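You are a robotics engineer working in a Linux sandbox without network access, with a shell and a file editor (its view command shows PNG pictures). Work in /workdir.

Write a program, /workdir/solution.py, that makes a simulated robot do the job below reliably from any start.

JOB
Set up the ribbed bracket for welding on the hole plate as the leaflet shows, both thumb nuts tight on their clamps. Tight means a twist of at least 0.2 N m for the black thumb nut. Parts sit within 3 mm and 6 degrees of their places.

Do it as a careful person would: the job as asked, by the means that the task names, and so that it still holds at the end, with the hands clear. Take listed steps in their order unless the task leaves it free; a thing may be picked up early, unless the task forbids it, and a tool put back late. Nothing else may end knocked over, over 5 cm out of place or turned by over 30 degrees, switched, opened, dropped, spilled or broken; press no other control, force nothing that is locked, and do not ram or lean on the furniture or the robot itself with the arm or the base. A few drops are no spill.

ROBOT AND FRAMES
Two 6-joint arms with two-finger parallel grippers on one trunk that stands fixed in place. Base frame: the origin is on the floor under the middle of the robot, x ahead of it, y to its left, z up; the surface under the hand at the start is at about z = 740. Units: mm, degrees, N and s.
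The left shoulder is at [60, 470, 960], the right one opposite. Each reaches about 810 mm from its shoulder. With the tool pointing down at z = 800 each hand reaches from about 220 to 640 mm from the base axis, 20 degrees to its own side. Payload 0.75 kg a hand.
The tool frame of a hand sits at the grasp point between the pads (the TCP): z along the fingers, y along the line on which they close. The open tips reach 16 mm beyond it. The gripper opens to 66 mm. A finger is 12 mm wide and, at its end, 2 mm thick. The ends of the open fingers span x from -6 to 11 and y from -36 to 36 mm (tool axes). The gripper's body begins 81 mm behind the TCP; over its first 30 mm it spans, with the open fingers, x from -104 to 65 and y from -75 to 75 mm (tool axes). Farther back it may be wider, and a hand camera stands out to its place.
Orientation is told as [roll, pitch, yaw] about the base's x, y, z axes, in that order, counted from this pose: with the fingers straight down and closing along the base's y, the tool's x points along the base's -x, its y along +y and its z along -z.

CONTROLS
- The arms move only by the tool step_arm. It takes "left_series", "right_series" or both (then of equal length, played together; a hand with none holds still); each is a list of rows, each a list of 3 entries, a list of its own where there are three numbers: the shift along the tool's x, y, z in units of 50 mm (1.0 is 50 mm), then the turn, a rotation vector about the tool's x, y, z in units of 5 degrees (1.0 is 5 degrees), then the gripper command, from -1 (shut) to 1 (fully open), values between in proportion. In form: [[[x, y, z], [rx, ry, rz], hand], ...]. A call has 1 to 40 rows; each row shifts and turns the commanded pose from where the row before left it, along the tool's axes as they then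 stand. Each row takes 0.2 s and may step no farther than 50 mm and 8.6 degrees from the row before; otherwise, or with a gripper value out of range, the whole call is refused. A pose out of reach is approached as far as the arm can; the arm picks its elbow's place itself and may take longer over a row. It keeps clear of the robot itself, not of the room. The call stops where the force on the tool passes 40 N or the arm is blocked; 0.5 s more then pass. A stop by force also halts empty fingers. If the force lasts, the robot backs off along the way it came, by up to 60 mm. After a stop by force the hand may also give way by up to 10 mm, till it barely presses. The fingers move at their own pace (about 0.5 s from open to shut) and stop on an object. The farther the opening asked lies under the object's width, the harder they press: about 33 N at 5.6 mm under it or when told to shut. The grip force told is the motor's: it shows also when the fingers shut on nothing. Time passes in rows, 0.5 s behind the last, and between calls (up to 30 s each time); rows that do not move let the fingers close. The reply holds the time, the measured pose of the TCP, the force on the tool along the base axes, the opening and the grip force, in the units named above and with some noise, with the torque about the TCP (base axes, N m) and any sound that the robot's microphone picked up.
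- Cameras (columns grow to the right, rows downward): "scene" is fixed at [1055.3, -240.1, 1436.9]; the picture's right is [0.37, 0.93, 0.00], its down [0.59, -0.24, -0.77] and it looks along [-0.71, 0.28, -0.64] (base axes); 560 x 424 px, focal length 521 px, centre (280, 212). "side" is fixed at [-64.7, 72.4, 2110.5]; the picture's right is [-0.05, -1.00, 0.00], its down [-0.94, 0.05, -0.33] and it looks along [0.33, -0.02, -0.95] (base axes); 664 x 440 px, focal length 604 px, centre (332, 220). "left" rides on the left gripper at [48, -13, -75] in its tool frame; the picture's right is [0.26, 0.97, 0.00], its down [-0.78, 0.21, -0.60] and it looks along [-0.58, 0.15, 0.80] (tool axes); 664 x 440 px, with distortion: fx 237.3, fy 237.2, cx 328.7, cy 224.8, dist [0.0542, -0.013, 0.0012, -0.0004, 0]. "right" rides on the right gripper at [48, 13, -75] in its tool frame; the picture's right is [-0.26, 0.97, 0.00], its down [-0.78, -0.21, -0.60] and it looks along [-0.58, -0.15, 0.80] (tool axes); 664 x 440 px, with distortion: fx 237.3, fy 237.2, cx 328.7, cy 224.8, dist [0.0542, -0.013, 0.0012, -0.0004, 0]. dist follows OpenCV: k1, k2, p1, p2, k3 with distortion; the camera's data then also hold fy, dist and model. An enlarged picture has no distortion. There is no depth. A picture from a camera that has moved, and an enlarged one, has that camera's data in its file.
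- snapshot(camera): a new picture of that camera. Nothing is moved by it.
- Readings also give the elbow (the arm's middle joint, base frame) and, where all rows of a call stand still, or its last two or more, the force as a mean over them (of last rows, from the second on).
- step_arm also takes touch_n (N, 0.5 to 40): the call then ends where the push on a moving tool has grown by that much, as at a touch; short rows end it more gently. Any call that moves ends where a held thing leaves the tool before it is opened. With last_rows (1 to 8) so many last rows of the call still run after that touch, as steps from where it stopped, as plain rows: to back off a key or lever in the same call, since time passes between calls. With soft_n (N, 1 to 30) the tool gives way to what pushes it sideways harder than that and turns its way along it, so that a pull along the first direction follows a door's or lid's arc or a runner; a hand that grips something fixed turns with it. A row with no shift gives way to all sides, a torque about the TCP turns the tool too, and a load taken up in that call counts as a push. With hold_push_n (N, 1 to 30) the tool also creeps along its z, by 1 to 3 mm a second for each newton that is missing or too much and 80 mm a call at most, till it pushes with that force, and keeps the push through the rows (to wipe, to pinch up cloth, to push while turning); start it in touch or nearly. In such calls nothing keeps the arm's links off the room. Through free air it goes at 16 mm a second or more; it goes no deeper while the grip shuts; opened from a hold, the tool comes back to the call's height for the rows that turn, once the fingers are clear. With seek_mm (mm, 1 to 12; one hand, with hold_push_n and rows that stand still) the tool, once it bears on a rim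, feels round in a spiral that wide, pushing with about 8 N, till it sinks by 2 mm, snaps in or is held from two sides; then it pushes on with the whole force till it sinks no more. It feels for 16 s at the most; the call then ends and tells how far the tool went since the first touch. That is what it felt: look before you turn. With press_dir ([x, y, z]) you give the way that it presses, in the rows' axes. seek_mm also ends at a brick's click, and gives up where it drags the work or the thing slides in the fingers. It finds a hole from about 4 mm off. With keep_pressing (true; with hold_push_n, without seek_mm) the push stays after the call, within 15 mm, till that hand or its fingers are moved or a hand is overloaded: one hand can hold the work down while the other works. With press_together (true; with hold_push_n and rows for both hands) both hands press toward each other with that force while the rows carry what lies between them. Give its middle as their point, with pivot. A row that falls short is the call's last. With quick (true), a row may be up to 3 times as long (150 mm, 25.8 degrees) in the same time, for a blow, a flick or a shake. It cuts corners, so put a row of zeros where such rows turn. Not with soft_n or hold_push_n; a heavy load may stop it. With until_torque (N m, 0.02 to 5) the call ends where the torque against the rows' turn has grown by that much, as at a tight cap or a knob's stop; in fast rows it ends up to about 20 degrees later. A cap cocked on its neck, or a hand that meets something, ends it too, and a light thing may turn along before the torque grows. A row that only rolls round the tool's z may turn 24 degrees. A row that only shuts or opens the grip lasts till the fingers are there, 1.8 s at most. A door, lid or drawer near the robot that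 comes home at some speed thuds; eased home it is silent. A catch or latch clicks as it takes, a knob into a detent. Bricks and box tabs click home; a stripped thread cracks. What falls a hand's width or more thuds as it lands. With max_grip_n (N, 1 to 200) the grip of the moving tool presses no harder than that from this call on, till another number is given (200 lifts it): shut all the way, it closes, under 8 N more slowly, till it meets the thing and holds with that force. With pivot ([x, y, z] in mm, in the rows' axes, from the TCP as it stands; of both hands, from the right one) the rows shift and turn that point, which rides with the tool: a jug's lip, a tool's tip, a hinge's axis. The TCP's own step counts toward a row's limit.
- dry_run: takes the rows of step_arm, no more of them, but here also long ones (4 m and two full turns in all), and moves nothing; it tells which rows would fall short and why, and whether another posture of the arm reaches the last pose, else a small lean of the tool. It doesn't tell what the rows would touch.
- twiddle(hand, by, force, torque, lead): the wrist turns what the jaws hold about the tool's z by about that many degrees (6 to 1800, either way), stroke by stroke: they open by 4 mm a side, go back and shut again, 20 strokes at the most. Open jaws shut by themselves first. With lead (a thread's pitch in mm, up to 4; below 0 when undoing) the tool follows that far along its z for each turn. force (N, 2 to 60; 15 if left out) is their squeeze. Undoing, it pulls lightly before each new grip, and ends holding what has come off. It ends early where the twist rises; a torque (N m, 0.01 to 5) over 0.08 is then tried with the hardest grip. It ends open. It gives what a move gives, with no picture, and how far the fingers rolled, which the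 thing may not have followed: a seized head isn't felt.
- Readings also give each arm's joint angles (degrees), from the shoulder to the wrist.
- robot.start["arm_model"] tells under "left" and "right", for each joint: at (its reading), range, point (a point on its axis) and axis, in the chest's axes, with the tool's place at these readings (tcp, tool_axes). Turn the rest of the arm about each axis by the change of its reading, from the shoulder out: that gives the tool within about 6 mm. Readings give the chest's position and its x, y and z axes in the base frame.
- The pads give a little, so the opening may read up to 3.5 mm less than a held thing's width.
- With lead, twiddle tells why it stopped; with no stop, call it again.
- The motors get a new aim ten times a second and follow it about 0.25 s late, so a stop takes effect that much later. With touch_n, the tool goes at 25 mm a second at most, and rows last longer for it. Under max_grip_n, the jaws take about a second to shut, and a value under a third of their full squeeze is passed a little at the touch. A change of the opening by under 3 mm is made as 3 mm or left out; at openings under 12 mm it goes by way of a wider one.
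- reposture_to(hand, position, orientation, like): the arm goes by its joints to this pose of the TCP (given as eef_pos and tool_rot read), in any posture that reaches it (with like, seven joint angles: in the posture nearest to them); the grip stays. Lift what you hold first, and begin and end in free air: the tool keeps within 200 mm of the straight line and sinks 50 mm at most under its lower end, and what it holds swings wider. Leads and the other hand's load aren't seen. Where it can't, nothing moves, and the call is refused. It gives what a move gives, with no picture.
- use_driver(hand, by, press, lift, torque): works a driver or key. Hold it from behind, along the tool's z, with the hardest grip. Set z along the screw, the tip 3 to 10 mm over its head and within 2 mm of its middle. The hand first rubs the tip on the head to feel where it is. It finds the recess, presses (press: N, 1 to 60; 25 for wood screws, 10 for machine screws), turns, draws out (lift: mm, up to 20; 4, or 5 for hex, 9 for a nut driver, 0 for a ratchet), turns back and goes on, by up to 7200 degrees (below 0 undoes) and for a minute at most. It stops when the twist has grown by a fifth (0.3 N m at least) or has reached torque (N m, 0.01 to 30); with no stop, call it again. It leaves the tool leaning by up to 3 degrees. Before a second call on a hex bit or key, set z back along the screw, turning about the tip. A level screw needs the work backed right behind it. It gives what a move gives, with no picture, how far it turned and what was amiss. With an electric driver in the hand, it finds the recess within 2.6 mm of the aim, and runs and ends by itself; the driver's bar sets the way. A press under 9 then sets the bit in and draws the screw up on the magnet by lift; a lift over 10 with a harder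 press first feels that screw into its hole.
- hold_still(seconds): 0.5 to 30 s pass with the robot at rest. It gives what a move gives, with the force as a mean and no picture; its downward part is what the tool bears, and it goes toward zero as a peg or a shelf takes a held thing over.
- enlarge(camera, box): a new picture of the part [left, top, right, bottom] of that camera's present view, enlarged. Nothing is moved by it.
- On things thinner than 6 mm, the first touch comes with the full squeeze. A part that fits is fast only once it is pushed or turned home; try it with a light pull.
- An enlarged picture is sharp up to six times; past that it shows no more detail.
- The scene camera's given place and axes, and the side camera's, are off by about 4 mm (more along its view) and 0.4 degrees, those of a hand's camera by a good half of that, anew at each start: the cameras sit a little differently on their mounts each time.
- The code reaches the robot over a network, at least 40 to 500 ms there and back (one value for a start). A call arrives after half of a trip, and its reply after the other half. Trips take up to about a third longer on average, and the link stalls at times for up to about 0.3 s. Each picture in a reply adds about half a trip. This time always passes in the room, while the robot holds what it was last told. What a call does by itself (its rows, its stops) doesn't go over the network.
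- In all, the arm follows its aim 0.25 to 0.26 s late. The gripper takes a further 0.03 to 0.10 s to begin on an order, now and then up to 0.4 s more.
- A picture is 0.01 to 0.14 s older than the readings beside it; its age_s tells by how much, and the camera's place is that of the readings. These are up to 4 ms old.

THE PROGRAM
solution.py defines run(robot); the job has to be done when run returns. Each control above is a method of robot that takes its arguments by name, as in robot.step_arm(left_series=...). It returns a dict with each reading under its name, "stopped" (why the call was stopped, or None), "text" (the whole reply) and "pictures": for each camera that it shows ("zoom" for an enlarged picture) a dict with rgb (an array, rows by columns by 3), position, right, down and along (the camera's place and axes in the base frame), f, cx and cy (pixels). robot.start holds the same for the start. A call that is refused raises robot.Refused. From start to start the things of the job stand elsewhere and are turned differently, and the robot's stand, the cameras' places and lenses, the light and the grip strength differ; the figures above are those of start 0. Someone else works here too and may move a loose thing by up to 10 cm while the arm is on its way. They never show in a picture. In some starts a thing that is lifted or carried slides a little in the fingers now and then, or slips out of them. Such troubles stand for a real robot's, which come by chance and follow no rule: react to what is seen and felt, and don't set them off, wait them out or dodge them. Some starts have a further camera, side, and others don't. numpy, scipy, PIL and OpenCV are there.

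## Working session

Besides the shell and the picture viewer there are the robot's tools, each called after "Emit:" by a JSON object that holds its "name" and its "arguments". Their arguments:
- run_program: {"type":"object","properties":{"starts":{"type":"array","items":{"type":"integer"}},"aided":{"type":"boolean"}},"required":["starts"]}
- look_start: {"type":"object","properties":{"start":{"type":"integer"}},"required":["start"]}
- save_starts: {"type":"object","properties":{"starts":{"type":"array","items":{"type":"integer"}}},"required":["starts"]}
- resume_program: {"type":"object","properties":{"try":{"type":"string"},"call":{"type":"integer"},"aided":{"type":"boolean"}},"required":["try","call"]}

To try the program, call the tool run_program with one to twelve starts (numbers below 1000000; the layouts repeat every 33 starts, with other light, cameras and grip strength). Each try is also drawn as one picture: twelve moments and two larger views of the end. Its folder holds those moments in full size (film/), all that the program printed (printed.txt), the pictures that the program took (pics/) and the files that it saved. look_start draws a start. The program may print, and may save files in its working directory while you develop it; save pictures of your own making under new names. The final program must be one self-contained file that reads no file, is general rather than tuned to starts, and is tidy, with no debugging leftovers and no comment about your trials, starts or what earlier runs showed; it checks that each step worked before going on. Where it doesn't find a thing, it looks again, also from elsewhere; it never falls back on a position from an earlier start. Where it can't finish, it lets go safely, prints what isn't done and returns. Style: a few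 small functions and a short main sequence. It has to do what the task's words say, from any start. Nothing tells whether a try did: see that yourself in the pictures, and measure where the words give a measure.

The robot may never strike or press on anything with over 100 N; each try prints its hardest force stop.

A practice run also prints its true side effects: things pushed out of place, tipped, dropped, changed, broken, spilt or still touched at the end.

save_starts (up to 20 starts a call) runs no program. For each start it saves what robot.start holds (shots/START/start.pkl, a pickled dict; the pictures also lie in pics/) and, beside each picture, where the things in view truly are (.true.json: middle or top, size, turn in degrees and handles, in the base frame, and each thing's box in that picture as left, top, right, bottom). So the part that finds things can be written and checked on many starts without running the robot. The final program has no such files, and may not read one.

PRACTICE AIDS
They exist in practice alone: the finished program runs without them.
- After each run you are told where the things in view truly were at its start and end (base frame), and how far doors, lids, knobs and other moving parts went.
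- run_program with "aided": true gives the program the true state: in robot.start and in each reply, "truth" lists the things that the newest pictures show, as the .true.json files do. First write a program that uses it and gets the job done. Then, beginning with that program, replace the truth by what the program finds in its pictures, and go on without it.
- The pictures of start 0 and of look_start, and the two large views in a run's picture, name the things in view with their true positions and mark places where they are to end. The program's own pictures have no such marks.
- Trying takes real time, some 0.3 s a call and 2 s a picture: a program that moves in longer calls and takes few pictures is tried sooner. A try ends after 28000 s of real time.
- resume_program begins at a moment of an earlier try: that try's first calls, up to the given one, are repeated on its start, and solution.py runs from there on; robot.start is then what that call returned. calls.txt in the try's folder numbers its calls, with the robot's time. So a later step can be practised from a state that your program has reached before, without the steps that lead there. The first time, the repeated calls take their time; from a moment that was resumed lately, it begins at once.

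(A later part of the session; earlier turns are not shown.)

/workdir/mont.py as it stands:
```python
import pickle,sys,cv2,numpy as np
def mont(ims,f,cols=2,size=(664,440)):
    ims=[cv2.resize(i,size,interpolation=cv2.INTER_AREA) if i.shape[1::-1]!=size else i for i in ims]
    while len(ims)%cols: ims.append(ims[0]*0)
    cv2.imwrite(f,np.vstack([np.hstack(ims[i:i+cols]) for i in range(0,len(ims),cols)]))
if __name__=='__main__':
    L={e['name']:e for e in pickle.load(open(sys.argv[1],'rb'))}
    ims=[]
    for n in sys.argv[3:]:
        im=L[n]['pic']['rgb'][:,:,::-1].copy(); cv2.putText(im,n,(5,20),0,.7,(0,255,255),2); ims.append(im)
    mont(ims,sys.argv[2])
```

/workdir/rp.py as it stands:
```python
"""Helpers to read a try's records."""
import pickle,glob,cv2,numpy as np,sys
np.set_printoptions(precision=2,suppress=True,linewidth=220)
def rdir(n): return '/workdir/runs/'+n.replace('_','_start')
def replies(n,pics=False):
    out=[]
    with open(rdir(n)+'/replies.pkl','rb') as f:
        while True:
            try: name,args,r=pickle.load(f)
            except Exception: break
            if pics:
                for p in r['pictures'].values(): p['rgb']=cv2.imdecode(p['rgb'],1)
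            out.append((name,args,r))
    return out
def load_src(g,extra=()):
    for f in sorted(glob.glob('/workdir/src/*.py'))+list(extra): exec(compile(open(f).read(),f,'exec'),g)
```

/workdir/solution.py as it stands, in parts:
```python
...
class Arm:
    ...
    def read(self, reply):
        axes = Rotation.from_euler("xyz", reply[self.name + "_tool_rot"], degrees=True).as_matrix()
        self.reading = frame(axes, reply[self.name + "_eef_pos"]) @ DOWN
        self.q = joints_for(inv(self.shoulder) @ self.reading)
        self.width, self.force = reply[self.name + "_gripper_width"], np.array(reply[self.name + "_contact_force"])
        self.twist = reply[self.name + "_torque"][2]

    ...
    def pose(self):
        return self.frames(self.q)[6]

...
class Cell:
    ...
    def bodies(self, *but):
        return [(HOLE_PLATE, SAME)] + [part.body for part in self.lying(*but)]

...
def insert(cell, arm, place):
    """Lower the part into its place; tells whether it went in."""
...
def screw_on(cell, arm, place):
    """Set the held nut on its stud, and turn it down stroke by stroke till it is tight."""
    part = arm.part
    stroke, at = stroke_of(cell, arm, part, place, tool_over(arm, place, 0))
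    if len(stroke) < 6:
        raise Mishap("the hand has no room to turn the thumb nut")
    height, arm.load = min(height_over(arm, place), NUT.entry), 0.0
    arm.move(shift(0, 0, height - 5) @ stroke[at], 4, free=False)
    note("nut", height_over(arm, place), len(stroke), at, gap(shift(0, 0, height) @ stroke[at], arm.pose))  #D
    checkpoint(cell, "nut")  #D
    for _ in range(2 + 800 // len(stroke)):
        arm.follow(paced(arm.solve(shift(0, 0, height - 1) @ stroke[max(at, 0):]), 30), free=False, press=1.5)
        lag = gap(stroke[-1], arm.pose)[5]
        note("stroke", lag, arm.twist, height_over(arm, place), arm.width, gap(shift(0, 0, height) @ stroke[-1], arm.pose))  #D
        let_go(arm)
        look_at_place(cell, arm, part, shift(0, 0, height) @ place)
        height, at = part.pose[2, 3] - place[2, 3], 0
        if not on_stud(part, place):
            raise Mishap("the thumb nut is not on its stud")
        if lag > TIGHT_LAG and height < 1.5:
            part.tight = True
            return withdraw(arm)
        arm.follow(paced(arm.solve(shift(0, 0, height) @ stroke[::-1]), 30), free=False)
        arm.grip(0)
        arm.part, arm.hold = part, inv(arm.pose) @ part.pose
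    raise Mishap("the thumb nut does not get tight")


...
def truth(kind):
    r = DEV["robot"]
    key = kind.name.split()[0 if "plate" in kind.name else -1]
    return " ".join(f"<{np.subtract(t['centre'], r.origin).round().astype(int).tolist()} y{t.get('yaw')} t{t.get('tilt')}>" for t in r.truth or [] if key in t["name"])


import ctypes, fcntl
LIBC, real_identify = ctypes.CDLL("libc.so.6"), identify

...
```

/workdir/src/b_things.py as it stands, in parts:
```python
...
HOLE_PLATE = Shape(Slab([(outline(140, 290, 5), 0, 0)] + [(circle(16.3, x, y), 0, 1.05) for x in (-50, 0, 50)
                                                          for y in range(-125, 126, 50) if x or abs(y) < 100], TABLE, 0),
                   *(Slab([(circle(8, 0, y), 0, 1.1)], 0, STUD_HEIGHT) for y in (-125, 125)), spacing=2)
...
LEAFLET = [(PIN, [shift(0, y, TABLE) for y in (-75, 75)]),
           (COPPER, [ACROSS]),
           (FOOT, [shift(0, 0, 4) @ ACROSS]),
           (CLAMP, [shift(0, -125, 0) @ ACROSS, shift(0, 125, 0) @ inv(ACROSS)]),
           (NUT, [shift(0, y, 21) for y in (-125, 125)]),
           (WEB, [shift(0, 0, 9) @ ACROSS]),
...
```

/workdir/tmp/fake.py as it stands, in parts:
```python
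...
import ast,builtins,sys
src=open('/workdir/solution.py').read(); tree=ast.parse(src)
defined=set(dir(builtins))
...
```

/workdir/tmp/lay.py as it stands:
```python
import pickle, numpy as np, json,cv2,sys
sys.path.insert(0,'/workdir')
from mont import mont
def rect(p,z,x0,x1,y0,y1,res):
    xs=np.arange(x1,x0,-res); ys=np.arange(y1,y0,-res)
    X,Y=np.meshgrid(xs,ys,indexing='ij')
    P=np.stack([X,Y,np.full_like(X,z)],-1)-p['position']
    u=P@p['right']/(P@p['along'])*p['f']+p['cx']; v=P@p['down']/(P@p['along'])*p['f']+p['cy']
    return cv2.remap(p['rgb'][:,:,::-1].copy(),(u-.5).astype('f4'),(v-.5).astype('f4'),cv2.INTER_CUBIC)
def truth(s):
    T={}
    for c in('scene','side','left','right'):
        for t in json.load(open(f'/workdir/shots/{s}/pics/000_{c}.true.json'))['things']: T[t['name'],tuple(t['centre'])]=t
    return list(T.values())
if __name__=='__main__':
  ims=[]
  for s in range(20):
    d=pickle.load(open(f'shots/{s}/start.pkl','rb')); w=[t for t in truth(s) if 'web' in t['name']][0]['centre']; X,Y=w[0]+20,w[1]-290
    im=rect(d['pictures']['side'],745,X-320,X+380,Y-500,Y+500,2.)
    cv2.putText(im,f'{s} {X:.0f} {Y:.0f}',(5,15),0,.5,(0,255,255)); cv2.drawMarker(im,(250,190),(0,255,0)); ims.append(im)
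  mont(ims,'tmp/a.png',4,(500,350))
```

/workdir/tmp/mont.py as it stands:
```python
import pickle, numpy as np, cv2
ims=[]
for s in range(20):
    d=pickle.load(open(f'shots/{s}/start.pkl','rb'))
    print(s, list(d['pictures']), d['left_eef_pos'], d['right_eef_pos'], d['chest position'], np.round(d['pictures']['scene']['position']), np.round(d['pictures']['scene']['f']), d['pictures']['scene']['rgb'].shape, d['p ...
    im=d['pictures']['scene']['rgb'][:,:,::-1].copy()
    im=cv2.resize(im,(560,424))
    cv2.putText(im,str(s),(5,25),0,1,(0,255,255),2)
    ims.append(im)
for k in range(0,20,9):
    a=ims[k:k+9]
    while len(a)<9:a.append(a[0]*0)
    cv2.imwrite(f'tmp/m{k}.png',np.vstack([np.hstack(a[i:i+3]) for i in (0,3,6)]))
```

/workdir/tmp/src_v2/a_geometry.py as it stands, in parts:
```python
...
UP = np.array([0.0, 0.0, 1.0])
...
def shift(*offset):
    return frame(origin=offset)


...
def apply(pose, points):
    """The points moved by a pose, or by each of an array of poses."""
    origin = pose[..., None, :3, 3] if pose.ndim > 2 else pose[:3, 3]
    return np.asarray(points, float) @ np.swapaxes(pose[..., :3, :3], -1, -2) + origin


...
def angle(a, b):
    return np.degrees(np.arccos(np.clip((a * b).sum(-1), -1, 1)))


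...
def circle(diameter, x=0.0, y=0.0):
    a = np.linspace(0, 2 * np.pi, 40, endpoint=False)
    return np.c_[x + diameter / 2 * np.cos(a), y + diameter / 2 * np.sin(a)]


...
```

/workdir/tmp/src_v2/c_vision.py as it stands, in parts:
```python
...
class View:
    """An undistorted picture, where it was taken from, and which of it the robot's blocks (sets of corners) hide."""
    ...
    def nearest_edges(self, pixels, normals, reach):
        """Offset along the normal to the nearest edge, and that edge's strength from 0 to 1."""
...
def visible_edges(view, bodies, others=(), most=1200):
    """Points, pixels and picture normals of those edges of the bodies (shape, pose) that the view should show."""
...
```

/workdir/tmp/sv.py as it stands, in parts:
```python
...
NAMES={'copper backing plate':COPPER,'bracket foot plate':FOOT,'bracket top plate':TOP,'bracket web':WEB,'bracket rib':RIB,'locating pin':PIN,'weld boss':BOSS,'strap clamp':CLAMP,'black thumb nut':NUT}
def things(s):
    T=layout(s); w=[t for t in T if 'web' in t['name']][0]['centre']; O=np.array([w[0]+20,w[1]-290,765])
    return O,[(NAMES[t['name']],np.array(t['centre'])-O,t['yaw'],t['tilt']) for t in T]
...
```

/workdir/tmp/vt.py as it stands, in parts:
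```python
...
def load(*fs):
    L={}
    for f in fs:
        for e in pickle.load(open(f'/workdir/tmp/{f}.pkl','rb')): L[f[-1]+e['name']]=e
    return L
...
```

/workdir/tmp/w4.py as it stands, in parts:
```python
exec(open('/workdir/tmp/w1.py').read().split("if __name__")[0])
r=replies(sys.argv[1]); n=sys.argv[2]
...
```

```bash
cd /workdir; cat tmp/sv.py; cat tmp/replay.py; python3 - <<'E'
import pickle
f=open('/workdir/runs/024_start9/replies.pkl','rb')
R=[]
try:
    while 1: R.append(pickle.load(f))
except EOFError: pass
for t in R[444][2]['truth']: print(t)
print(R[444][2]['text'][:900])
E
```

```text
import sys; sys.path.insert(0,'/workdir'); sys.path.insert(0,'/workdir/tmp')
from rp import *
from lay import truth as layout
load_src(globals())
Cell,install,prepare=RealCell,real_install,real_prepare
NAMES={'copper backing plate':COPPER,'bracket foot plate':FOOT,'bracket top plate':TOP,'bracket web':WEB,'bracket rib':RIB,'locating pin':PIN,'weld boss':BOSS,'strap clamp':CLAMP,'black thumb nut':NUT}
def things(s):
    T=layout(s); w=[t for t in T if 'web' in t['name']][0]['centre']; O=np.array([w[0]+20,w[1]-290,765])
    return O,[(NAMES[t['name']],np.array(t['centre'])-O,t['yaw'],t['tilt']) for t in T]
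def views(run,s):
    out=[]
    for v in pickle.load(open(f'/workdir/runs/{run}_start{s}/survey.pkl','rb'))['views']:
        V=View(v['pic'],v['pose']); V.clear=v['clear']; out.append(V)
    return out
STARTS=[0,1,3,5,7,8,9,10,12,14]
"""replay.py RUN_START: replays a try up to the survey, saves its views."""
exec(open('/workdir/tmp/sv.py').read())
import resource
def rss(): return resource.getrusage(resource.RUSAGE_SELF).ru_maxrss//1024
print('loaded',rss())
def note(*a): pass
def trace(*a): pass
class Replay:
    Refused=KeyError
    def __init__(s,n):
        s.r=replies(n); s.i=0; s.start=s.dec(s.r[0][2])
    def dec(s,r): return dict(r,pictures={k:dict(p,rgb=cv2.imdecode(p['rgb'],1)) for k,p in r['pictures'].items()})
    def enlarge(s,**k):
        s.i+=1
        while s.r[s.i][0]!='enlarge': s.i+=1
        return s.dec(s.r[s.i][2])
    def step_arm(s,**k):
        if s.r[s.i+1][0]!='enlarge': s.i+=1
        return s.r[s.i][2]
    reposture_to=step_arm
for n in sys.argv[1:]:
    R=Replay(n); cell=Cell(R); wake_up(cell)
    for arm in cell.arms: calibrate(cell,arm)
    print('calibrated',rss())
    V=[v for arm in cell.arms for v in survey_views(cell,arm)]
    print(n,len(V),'views',rss(),R.i)
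    pickle.dump(dict(bases=[a.base for a in cell.arms],views=[dict(pic=dict(rgb=v.rgb,f=v.f,cx=v.centre[0]+.5,cy=v.centre[1]+.5),pose=v.pose,clear=v.clear) for v in V]),open(rdir(n)+'/survey.pkl','wb'))
    if len(sys.argv)==2:
        for kind in SEARCH_ORDER: identify(cell,kind,V,TABLE_AREA,True); print(kind.name,rss())
{'name': 'copper backing plate', 'centre': [440.0, 70.0, 767.0], 'size': [200.0, 56.0, 4.0], 'yaw': -90.0, 'tilt': 0, 'foot_top_z': [765.0, 769.0]}
{'name': 'bracket foot plate', 'centre': [440.0, 70.0, 772.0], 'size': [200.0, 56.0, 5.0], 'yaw': -90.0, 'tilt': 0, 'foot_top_z': [769.0, 774.0]}
{'name': 'bracket top plate', 'centre': [515.0, -240.0, 753.0], 'size': [150.0, 56.0, 6.0], 'yaw': -90.0, 'tilt': 0, 'foot_top_z': [750.0, 756.0]}
{'name': 'bracket web', 'centre': [440.0, 70.0, 799.0], 'size': [124.0, 4.0, 59.0], 'yaw': 90.0, 'tilt': 0, 'foot_top_z': [769.0, 829.0]}
{'name': 'bracket rib', 'centre': [498.0, 426.0, 770.0], 'size': [54.0, 4.0, 50.0], 'yaw': 0.0, 'tilt': 0, 'foot_top_z': [745.0, 795.0]}
{'name': 'bracket rib', 'centre': [498.0, 382.0, 770.0], 'size': [54.0, 4.0, 50.0], 'yaw': 0.0, 'tilt': 0, 'foot_top_z': [745.0, 795.0]}
{'name': 'bracket rib', 'centre': [498.0, 338.0, 770.0], 'size': [54.0, 4.0, 50.0], 'yaw': 0.0, 'tilt': 0, 'foot_top_z': [745.0, 795.0]}
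{'name': 'bracket rib', 'centre': [439.0, 22.0, 799.0], 'size': [54.0, 4.0, 50.0], 'yaw': 180.0, 'tilt': 0, 'foot_top_z': [774.0, 824.0]}
{'name': 'locating pin', 'centre': [440.0, -5.0, 766.0], 'size': [16.0, 16.0, 52.0], 'yaw': -172.0, 'tilt': 0, 'foot_top_z': [740.0, 792.0]}
{'name': 'weld boss', 'centre': [600.0, 342.0, 750.0], 'size': [22.0, 22.0, 20.0], 'yaw': 72.0, 'tilt': 0, 'foot_top_z': [740.0, 760.0]}
{'name': 'strap clamp', 'centre': [440.0, -45.0, 775.0], 'size': [55.0, 24.0, 21.0], 'yaw': -90.0, 'tilt': 0, 'foot_top_z': [765.0, 786.0]}
{'name': 'locating pin', 'centre': [440.0, 145.0, 766.0], 'size': [16.0, 16.0, 52.0], 'yaw': 105.0, 'tilt': 0, 'foot_top_z': [740.0, 792.0]}
{'name': 'weld boss', 'centre': [623.0, 397.0, 750.0], 'size': [22.0, 22.0, 20.0], 'yaw': 61.0, 'tilt': 0, 'foot_top_z': [740.0, 760.0]}
{'name': 'strap clamp', 'centre': [440.0, 186.0, 775.0], 'size': [55.0, 24.0, 21.0], 'yaw': 90.0, 'tilt': 0, 'foot_top_z': [765.0, 786.0]}
{'name': 'black thumb nut', 'centre': [440.0, 195.0, 794.0], 'size': [27.0, 27.0, 16.0], 'yaw': 26.0, 'tilt': 0, 'foot_top_z': [786.0, 802.0]}
{'name': 'black thumb nut', 'centre': [440.0, -55.0, 794.0], 'size': [27.0, 27.0, 16.0], 'yaw': 78.0, 'tilt': 0, 'foot_top_z': [786.0, 802.0]}
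1.34 times; it has an f, cx and cy of its own
```

```bash
cd /workdir; cat rp.py; cat > tmp/harvest.py <<'E'
"""harvest.py RUN_START...: replays a try exactly with its own solution.py; saves every fit with its view and the truth."""
import sys,os,pickle,re,cv2,numpy as np
sys.path.insert(0,'/workdir')
from rp import replies,rdir
def go(n):
    src=open(rdir(n)+'/solution.py').read()
    G={'__name__':'sol'}; exec(src,G)
    R=replies(n)
    dec=lambda r: dict(r,pictures={k:dict(p,rgb=cv2.imdecode(p['rgb'],1)) for k,p in r['pictures'].items()})
    class Robot:
        Refused=KeyError; i=0; start=dec(R[0][2]); truth=None
        def __getattr__(s,name):
            def call(**k):
                s.i+=1
                if s.i>=len(R): raise EOFError
                assert R[s.i][0]==name,(s.i,name,R[s.i][0])
                s.truth=R[s.i][2].get('truth') or s.truth
                return dec(R[s.i][2])
            return call
    robot=Robot(); out=[]; cells=[]
    def note(what,*a):
        if len(a)>2 and isinstance(a[1],G['Fit']) :
            G['DEV']['n']+=1
            if what in('held','confirm','close'):
                name,found,view,bodies,*others=a; cell=cells[0]
                arm=min(cell.arms,key=lambda a:np.linalg.norm((a.pose@a.mount-view.pose)[:3,3]))
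                nm=lambda s:next((k.name for k,_ in G['LEAFLET'] if k.shape is s),'hole')
                out.append(dict(n=G['DEV']['n'],what=what,name=name,call=robot.i,prior=bodies[0][1],motion=found.motion,score=found.score,tool=arm.pose,arm=arm.name,
                    rgb=cv2.imencode('.png',view.rgb)[1],f=view.f,centre=view.centre,cam=view.pose,clear=cv2.imencode('.png',view.clear)[1],others=[(nm(s),p) for s,p in others[0]],truth=robot.truth,hold=arm.hold,width=arm.width))
    for k in('trace','checkpoint','say'): G[k]=lambda *a:None
    G['note']=note; G['truth']=lambda k:''
    def Cell(r): cells.append(G['RealCell'](r)); return cells[0]
    G.update(Cell=Cell,install=G['real_install'],prepare=G['real_prepare'],identify=G['real_identify'])
    body=G['run'].__closure__[0].cell_contents
    try: body(robot)
    except (EOFError,AssertionError,G['Mishap']) as e: print('ended',repr(e))
    print(n,robot.i,len(R),len(out))
    pickle.dump(out,open(rdir(n)+'/fits.pkl','wb'))
for n in sys.argv[1:]: go(n)
E
export OMP_NUM_THREADS=1; (python3 tmp/harvest.py 024_9 024_4 024_5 024_7 &  python3 tmp/harvest.py 024_6 024_8 024_12 024_17; wait)
```

```text
"""Helpers to read a try's records."""
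import pickle,glob,cv2,numpy as np,sys
np.set_printoptions(precision=2,suppress=True,linewidth=220)
def rdir(n): return '/workdir/runs/'+n.replace('_','_start')
def replies(n,pics=False):
    out=[]
    with open(rdir(n)+'/replies.pkl','rb') as f:
        while True:
            try: name,args,r=pickle.load(f)
            except Exception: break
            if pics:
                for p in r['pictures'].values(): p['rgb']=cv2.imdecode(p['rgb'],1)
            out.append((name,args,r))
    return out
def load_src(g,extra=()):
    for f in sorted(glob.glob('/workdir/src/*.py'))+list(extra): exec(compile(open(f).read(),f,'exec'),g)
Stopped, as a top plate could not be fitted: no hand can take the top plate. Not fitted: top plate, weld boss, weld boss
024_9 1043 1044 206
Stopped, as a strap clamp could not be fitted: no hand can take the strap clamp. Not fitted: strap clamp, thumb nut, thumb nut, web, rib, rib, rib, rib, top plate, weld boss, weld boss
024_4 242 243 34
Stopped, as a foot plate could not be fitted: the right arm was stopped: stopped in row 7 (right hand): the force on the tool passed its limit at 40 N (the readings are from after the stop); the commanded pose is now the measured one. Not fitted: foot plate, strap clamp, strap clamp, thumb nut, thumb nut, web, rib, rib, rib, rib, top plate, weld boss, weld boss
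ended Halt('the right arm was stopped: stopped in row 5 (right hand): the force on the tool passed its limit at 40 N (the readings are from after the stop); the commanded pose is now the measured one')
024_5 194 195 22
Stopped, as a foot plate could not be fitted: the foot plate is not where it was seen. Not fitted: foot plate, strap clamp, strap clamp, thumb nut, thumb nut, web, rib, rib, rib, rib, top plate, weld boss, weld boss
024_7 184 185 25
Stopped, as a rib could not be fitted: the fingers missed the rib. Not fitted: rib, rib, rib, top plate, weld boss, weld boss
024_6 685 686 110
Stopped, as a thumb nut could not be fitted: the thumb nut slipped out of the fingers. Not fitted: thumb nut, web, rib, rib, rib, rib, top plate, weld boss, weld boss
024_8 616 617 104
Stopped, as a thumb nut could not be fitted: the thumb nut slipped out of the fingers. Not fitted: thumb nut, thumb nut, web, rib, rib, rib, rib, top plate, weld boss, weld boss
024_12 492 493 87
Stopped, as a strap clamp could not be fitted: no hand can take the strap clamp. Not fitted: strap clamp, thumb nut, thumb nut, web, rib, rib, rib, rib, top plate, weld boss, weld boss
024_17 200 201 36
```

```bash
cd /workdir; cat > tmp/h1.py <<'E'
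exec(open('/workdir/tmp/sv.py').read())
KN={k.name:k for k,_ in LEAFLET}
def boxmid(kind): return (kind.shape.corners.min(0)+kind.shape.corners.max(0))/2
def load(n):
    F=pickle.load(open(rdir(n)+'/fits.pkl','rb')); O,_=things(int(n.split('_')[1]))
    for f in F:
        k=f['kind']=KN[f['name']]; f['pose']=f['motion']@f['prior']; c=apply(f['pose'],boxmid(k))
        ts=[t for t in f['truth'] if NAMES.get(t['name']) is k]
        t=min(ts,key=lambda t:norm(np.array(t['centre'])-O-c)) if ts else None
        f['tc']=None if t is None else np.array(t['centre'])-O; f['tt']=t and t['tilt']; f['tz']=t and np.array(t['foot_top_z'])-765; f['c']=c
    return F
if __name__=='__main__':
  for n in sys.argv[2:]:
    print('==',n)
    for f in load(n):
        if f['what']=='held' and f['tc'] is not None and sys.argv[1] in f['name']:
            print(f"{f['n']:3d} {f['name'][:6]} s{f['score']:.2f} z{f['tc'][2]:4.0f} true-in-tool",apply(inv(f['tool']),f['tc']).round(1),'tilt',f['tt'],f"est {angle(f['pose'][:3,2],UP):.1f}",'err(tool)',(f['tool'][:3,:3].T@(f['c']-f['tc'])).round(1))
E
export OMP_NUM_THREADS=1; python3 tmp/h1.py rib 024_9 024_6 | head -90
```

```text
== 024_9
139 rib s0.76 z  39 true-in-tool [11.8 -0.8 27.5] tilt 0 est 0.2 err(tool) [-0.3  1.   1. ]
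141 rib s0.79 z 100 true-in-tool [10.8  0.  29.1] tilt 4 est 3.1 err(tool) [-0.   0.1  2.5]
143 rib s0.85 z  90 true-in-tool [11.4  0.3 29.5] tilt 1 est 1.2 err(tool) [-0.9 -0.1  2.5]
145 rib s0.77 z  34 true-in-tool [10.4 -0.3 29.3] tilt 0 est 6.9 err(tool) [-0.3  3.6  3.8]
147 rib s0.88 z  97 true-in-tool [10.7 -0.  29.2] tilt 7 est 0.9 err(tool) [-0.9  3.4  4.3]
149 rib s0.86 z  93 true-in-tool [11.   0.4 28.9] tilt 7 est 0.5 err(tool) [-1.3  3.   4.9]
151 rib s0.89 z  93 true-in-tool [10.   1.1 29.1] tilt 6 est 1.0 err(tool) [-0.5  2.2  5.3]
153 rib s0.90 z  95 true-in-tool [10.6  0.5 29.5] tilt 6 est 0.2 err(tool) [-1.2  2.9  5.3]
155 rib s0.75 z  41 true-in-tool [10.3  0.1 29.7] tilt 7 est 0.3 err(tool) [-0.9  3.3  4.2]
157 rib s0.90 z  95 true-in-tool [10.1  0.2 29.1] tilt 7 est 0.3 err(tool) [-0.8  3.1  5. ]
159 rib s0.90 z  93 true-in-tool [10.4  0.7 29.7] tilt 7 est 0.1 err(tool) [-1.1  2.6  4.5]
161 rib s0.73 z  40 true-in-tool [ 9.9  0.2 29.4] tilt 7 est 0.3 err(tool) [-0.5  3.1  3.8]
165 rib s0.76 z  73 true-in-tool [12.4 -0.1 29.8] tilt 0 est 0.4 err(tool) [-0.6  0.3  1.3]
167 rib s0.80 z 106 true-in-tool [11.6  0.  29.5] tilt 1 est 0.6 err(tool) [0.4 0.2 2.2]
169 rib s0.83 z  92 true-in-tool [11.9  0.2 29.3] tilt 0 est 0.2 err(tool) [0.  0.1 2.9]
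171 rib s0.72 z  34 true-in-tool [11.9  0.3 29.6] tilt 0 est 1.0 err(tool) [-0.4  0.   3.6]
173 rib s0.82 z  95 true-in-tool [12.6  0.7 29.2] tilt 1 est 1.0 err(tool) [-0.7 -0.3  4. ]
175 rib s0.82 z  92 true-in-tool [12.4  0.7 29.5] tilt 0 est 0.4 err(tool) [-0.5 -0.3  3. ]
177 rib s0.73 z  34 true-in-tool [11.8  0.3 29.5] tilt 0 est 1.5 err(tool) [-0.4  0.   4.2]
179 rib s0.79 z  95 true-in-tool [12.3  0.7 29.2] tilt 1 est 1.0 err(tool) [-0.4 -0.3  4.7]
181 rib s0.79 z  95 true-in-tool [12.2  0.7 29.3] tilt 1 est 1.3 err(tool) [-0.3 -0.1  5.5]
183 rib s0.67 z  98 true-in-tool [14.9  0.6 26.6] tilt 10 est 8.5 err(tool) [-0.1 -0.2  3.2]
185 rib s0.70 z  92 true-in-tool [15.   0.3 27.3] tilt 1 est 0.9 err(tool) [-0.  -0.   1.7]
187 rib s0.77 z  38 true-in-tool [15.3 -0.4 26.9] tilt 0 est 0.9 err(tool) [-0.3  0.5  3.8]
191 rib s0.57 z  72 true-in-tool [11.2  0.2 28.1] tilt 7 est 1.6 err(tool) [ 1.3 -0.2 -0.3]
192 rib s0.58 z  72 true-in-tool [11.2  0.2 28.1] tilt 7 est 16.1 err(tool) [ 9.4 -1.3 10.1]
194 rib s0.64 z  98 true-in-tool [11.3 -0.3 28.2] tilt 6 est 0.6 err(tool) [ 0.6  0.3 -0.1]
196 rib s0.67 z  87 true-in-tool [10.6  0.6 28.5] tilt 5 est 4.8 err(tool) [ 0.3 -0.6 -0.3]
198 rib s0.75 z  98 true-in-tool [11.4 -0.3 28.6] tilt 1 est 0.7 err(tool) [-0.6  0.3  0.9]
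200 rib s0.70 z  90 true-in-tool [11.5  0.1 28.3] tilt 0 est 0.2 err(tool) [-0.8  0.   1.8]
202 rib s0.77 z  38 true-in-tool [11.3  0.5 28.3] tilt 0 est 0.5 err(tool) [-0.8 -0.2  2.8]
206 rib s0.69 z  72 true-in-tool [11.2  0.3 30.2] tilt 7 est 7.3 err(tool) [ 0.2 -0.3 -0.8]
208 rib s0.75 z  98 true-in-tool [11.1  0.3 29.6] tilt 0 est 0.3 err(tool) [ 0.1 -0.1  1.1]
210 rib s0.79 z  89 true-in-tool [10.9  0.7 31.2] tilt 3 est 3.0 err(tool) [-0.8 -0.6  1.2]
212 rib s0.69 z  38 true-in-tool [10.3  0.4 30.7] tilt 1 est 0.3 err(tool) [-0.5 -0.1  3.2]
216 rib s0.74 z  39 true-in-tool [12.4 -0.3 27.8] tilt 0 est 0.5 err(tool) [-0.5  0.5  1.4]
218 rib s0.79 z 101 true-in-tool [12.5  0.4 28.1] tilt 0 est 0.6 err(tool) [-1.  -0.   3.5]
220 rib s0.79 z  93 true-in-tool [12.3  0.1 27.9] tilt 1 est 0.9 err(tool) [-1.1  0.3  4.7]
222 rib s0.77 z  38 true-in-tool [12.8 -0.2 27.5] tilt 2 est 1.4 err(tool) [-1.9  0.5  6.8]
224 rib s0.85 z  98 true-in-tool [12.8  0.6 27.5] tilt 3 est 1.2 err(tool) [-1.2  0.3  8.2]
226 rib s0.84 z  98 true-in-tool [12.7  0.5 27.9] tilt 2 est 1.0 err(tool) [-1.3  0.3  8.5]
228 rib s0.86 z  41 true-in-tool [12.4  0.1 27.7] tilt 1 est 0.9 err(tool) [-0.8  0.8  9.4]
230 rib s0.86 z 104 true-in-tool [12.6  0.1 27.7] tilt 2 est 1.2 err(tool) [-1.3  0.9  9.2]
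232 rib s0.79 z  99 true-in-tool [12.3  0.6 28.1] tilt 1 est 0.6 err(tool) [-0.7  0.4  8.9]
234 rib s0.80 z  43 true-in-tool [12.3  0.1 27.4] tilt 2 est 0.6 err(tool) [-0.9  0.9 10.2]
238 rib s0.76 z  40 true-in-tool [13.4  0.1 27.3] tilt 0 est 1.0 err(tool) [-0.5  0.1  1.4]
240 rib s0.79 z 103 true-in-tool [13.   0.5 27. ] tilt 1 est 0.6 err(tool) [-0.3 -0.2  3.5]
242 rib s0.78 z  92 true-in-tool [13.8  0.5 27. ] tilt 1 est 1.3 err(tool) [-1.4  0.2  6.4]
244 rib s0.72 z  38 true-in-tool [13.1 -0.  27. ] tilt 2 est 1.6 err(tool) [-1.1  0.4  8.3]
246 rib s0.80 z  99 true-in-tool [13.7  0.2 27.4] tilt 3 est 1.9 err(tool) [-1.1  0.7  9. ]
248 rib s0.82 z  98 true-in-tool [13.3  0.6 27.1] tilt 1 est 0.1 err(tool) [-0.8  0.3  9.6]
250 rib s0.83 z  40 true-in-tool [13.3  0.4 27.4] tilt 1 est 1.0 err(tool) [-1.1  0.4  9.6]
252 rib s0.82 z 102 true-in-tool [12.8  1.  26.8] tilt 2 est 0.8 err(tool) [-0.3 -0.  10.1]
254 rib s0.81 z  98 true-in-tool [13.5  0.5 27.7] tilt 2 est 0.1 err(tool) [-1.   0.5  9.2]
256 rib s0.80 z  41 true-in-tool [13.7  0.  26.8] tilt 1 est 0.8 err(tool) [-1.1  0.9 10.5]
258 rib s0.79 z 101 true-in-tool [13.8  0.8 27. ] tilt 2 est 1.6 err(tool) [-1.9  0.1  8.9]
260 rib s0.71 z  97 true-in-tool [13.3  1.  27.5] tilt 4 est 0.6 err(tool) [-1.2 -0.2  7.3]
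262 rib s0.75 z  39 true-in-tool [13.  -0.  26.5] tilt 3 est 1.8 err(tool) [-1.   0.5  9.8]
264 rib s0.79 z 107 true-in-tool [13.7  0.4 26.8] tilt 4 est 2.5 err(tool) [-1.1  0.6  9.9]
266 rib s0.81 z  98 true-in-tool [13.   0.8 27.1] tilt 2 est 0.5 err(tool) [-0.4  0.2  9.8]
268 rib s0.81 z  41 true-in-tool [13.5  0.2 27.6] tilt 1 est 0.8 err(tool) [-0.9  0.8 10. ]
270 rib s0.77 z 103 true-in-tool [13.   1.1 27.2] tilt 2 est 0.6 err(tool) [-0.5 -0.  10.3]
272 rib s0.78 z 100 true-in-tool [13.5  0.9 27.2] tilt 2 est 0.1 err(tool) [-1.1  0.1  9.8]
274 rib s0.81 z  42 true-in-tool [13.6  0.2 26.8] tilt 1 est 0.8 err(tool) [-1.   0.8 10.6]
276 rib s0.78 z 101 true-in-tool [13.1  0.8 27.7] tilt 2 est 0.7 err(tool) [-0.6  0.3 10. ]
278 rib s0.79 z  99 true-in-tool [13.1  0.6 27.4] tilt 2 est 0.3 err(tool) [-0.7  0.5 10. ]
280 rib s0.80 z  42 true-in-tool [13.9 -0.1 26.8] tilt 1 est 0.9 err(tool) [-1.3  1.1 11.1]
282 rib s0.82 z 102 true-in-tool [13.5  1.  27.2] tilt 2 est 0.5 err(tool) [-1.   0.  10.3]
284 rib s0.80 z  97 true-in-tool [11.8  0.3 28.6] tilt 3 est 5.6 err(tool) [-0.5  0.8 10.5]
286 rib s0.80 z  40 true-in-tool [11.1  0.5 28.4] tilt 2 est 0.3 err(tool) [ 0.8  0.8 12.5]
288 rib s0.83 z  40 true-in-tool [11.6 -0.3 25.9] tilt 0 est 0.7 err(tool) [-0.3  0.4  1.7]
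290 rib s0.81 z 101 true-in-tool [11.7  0.6 26.7] tilt 0 est 1.1 err(tool) [-0.8 -0.3  3.4]
292 rib s0.79 z  93 true-in-tool [11.6  0.8 25.7] tilt 1 est 0.3 err(tool) [-0.8 -0.2  6.7]
294 rib s0.75 z  38 true-in-tool [11.3  0.9 25.8] tilt 1 est 1.5 err(tool) [-0.5 -0.3  8.2]
296 rib s0.83 z 100 true-in-tool [11.9  0.6 25.8] tilt 2 est 0.9 err(tool) [-1.3  0.2  8.6]
298 rib s0.79 z  97 true-in-tool [11.9  0.1 26.2] tilt 3 est 1.6 err(tool) [-1.1  0.7  8.1]
300 rib s0.80 z  39 true-in-tool [11.7  0.  26.7] tilt 1 est 1.2 err(tool) [-1.2  0.7  8.6]
302 rib s0.79 z 100 true-in-tool [12.   0.9 26.5] tilt 2 est 0.8 err(tool) [-1.3  0.   8.9]
304 rib s0.83 z  98 true-in-tool [11.7  0.3 25.9] tilt 1 est 0.7 err(tool) [-0.8  0.6  9.8]
306 rib s0.78 z  40 true-in-tool [12.1  0.2 26.3] tilt 1 est 0.7 err(tool) [-1.2  0.7 10. ]
308 rib s0.80 z 102 true-in-tool [12.   1.1 26.2] tilt 2 est 1.3 err(tool) [-1.3 -0.1 10.1]
310 rib s0.81 z  99 true-in-tool [12.1  0.3 26.3] tilt 1 est 0.2 err(tool) [-1.4  0.7  9.5]
312 rib s0.79 z  41 true-in-tool [12.1  0.8 26.2] tilt 1 est 0.8 err(tool) [-1.   0.2 10.2]
314 rib s0.81 z 108 true-in-tool [12.   0.9 26. ] tilt 2 est 0.7 err(tool) [-1.3  0.1 10.2]
316 rib s0.82 z  99 true-in-tool [12.2  1.2 26.2] tilt 1 est 0.2 err(tool) [-1.5 -0.2  9.5]
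318 rib s0.78 z  41 true-in-tool [11.9  0.5 25.6] tilt 1 est 0.8 err(tool) [-1.2  0.3 10.6]
320 rib s0.80 z 101 true-in-tool [11.8  1.  26.3] tilt 1 est 0.6 err(tool) [-1.1 -0.   9.2]
322 rib s0.82 z  98 true-in-tool [12.1  0.9 26. ] tilt 1 est 0.1 err(tool) [-1.4  0.   9.5]
324 rib s0.77 z  41 true-in-tool [11.2 -0.1 26.4] tilt 1 est 0.7 err(tool) [-0.2  1.   9.7]
```

```bash
cd /workdir; cat > tmp/h2.py <<'E'
exec(open('/workdir/tmp/h1.py').read().split("if __name__")[0])
from mont import mont
SH={k.name:k.shape for k,_ in LEAFLET}; SH['hole']=HOLE_PLATE
def view_of(f):
    V=View(dict(rgb=cv2.imdecode(f['rgb'],1),f=f['f'],cx=f['centre'][0]+.5,cy=f['centre'][1]+.5),f['cam']); V.clear=cv2.imdecode(f['clear'],0); return V
def others_of(f): return [(SH[n],p) for n,p in f['others']]
def zoomed(V,bodies,others=(),k=3,pad=25):
    pts,px,n=visible_edges(V,bodies,others,900); o,s=V.nearest_edges(px,n,2.0)
    lo=np.maximum(px.min(0)-pad,0).astype(int); hi=(px.max(0)+pad).astype(int)
    im=cv2.resize(V.rgb[lo[1]:hi[1],lo[0]:hi[0],::-1],None,fx=k,fy=k,interpolation=cv2.INTER_CUBIC)
    for p,oo,ss in zip(px,o,s): cv2.circle(im,tuple((((p-lo+.5)*k-.5)*16).astype(int)),20,(0,200,0) if ss>.3 and abs(oo)<.8 else (255,0,255),-1,cv2.LINE_AA,4)
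    return im
def row(ims,path='/workdir/tmp/a.png'):
    H=max(i.shape[0] for i in ims); cv2.imwrite(path,np.hstack([np.pad(i,((0,H-i.shape[0]),(0,6),(0,0))) for i in ims]))
if __name__=='__main__':
    F={f['n']:f for f in load(sys.argv[1])}; ims=[]
    for n in sys.argv[2:]:
        f=F[int(n)]; V=view_of(f)
        ims+=[zoomed(V,[(f['kind'].shape,p)],others_of(f)) for p in (shift(*(f['tc']-f['c']))@f['pose'],f['pose'])]
    row(ims)
E
python3 tmp/h2.py 024_9 218 226 322
```

```text
(no output)
```

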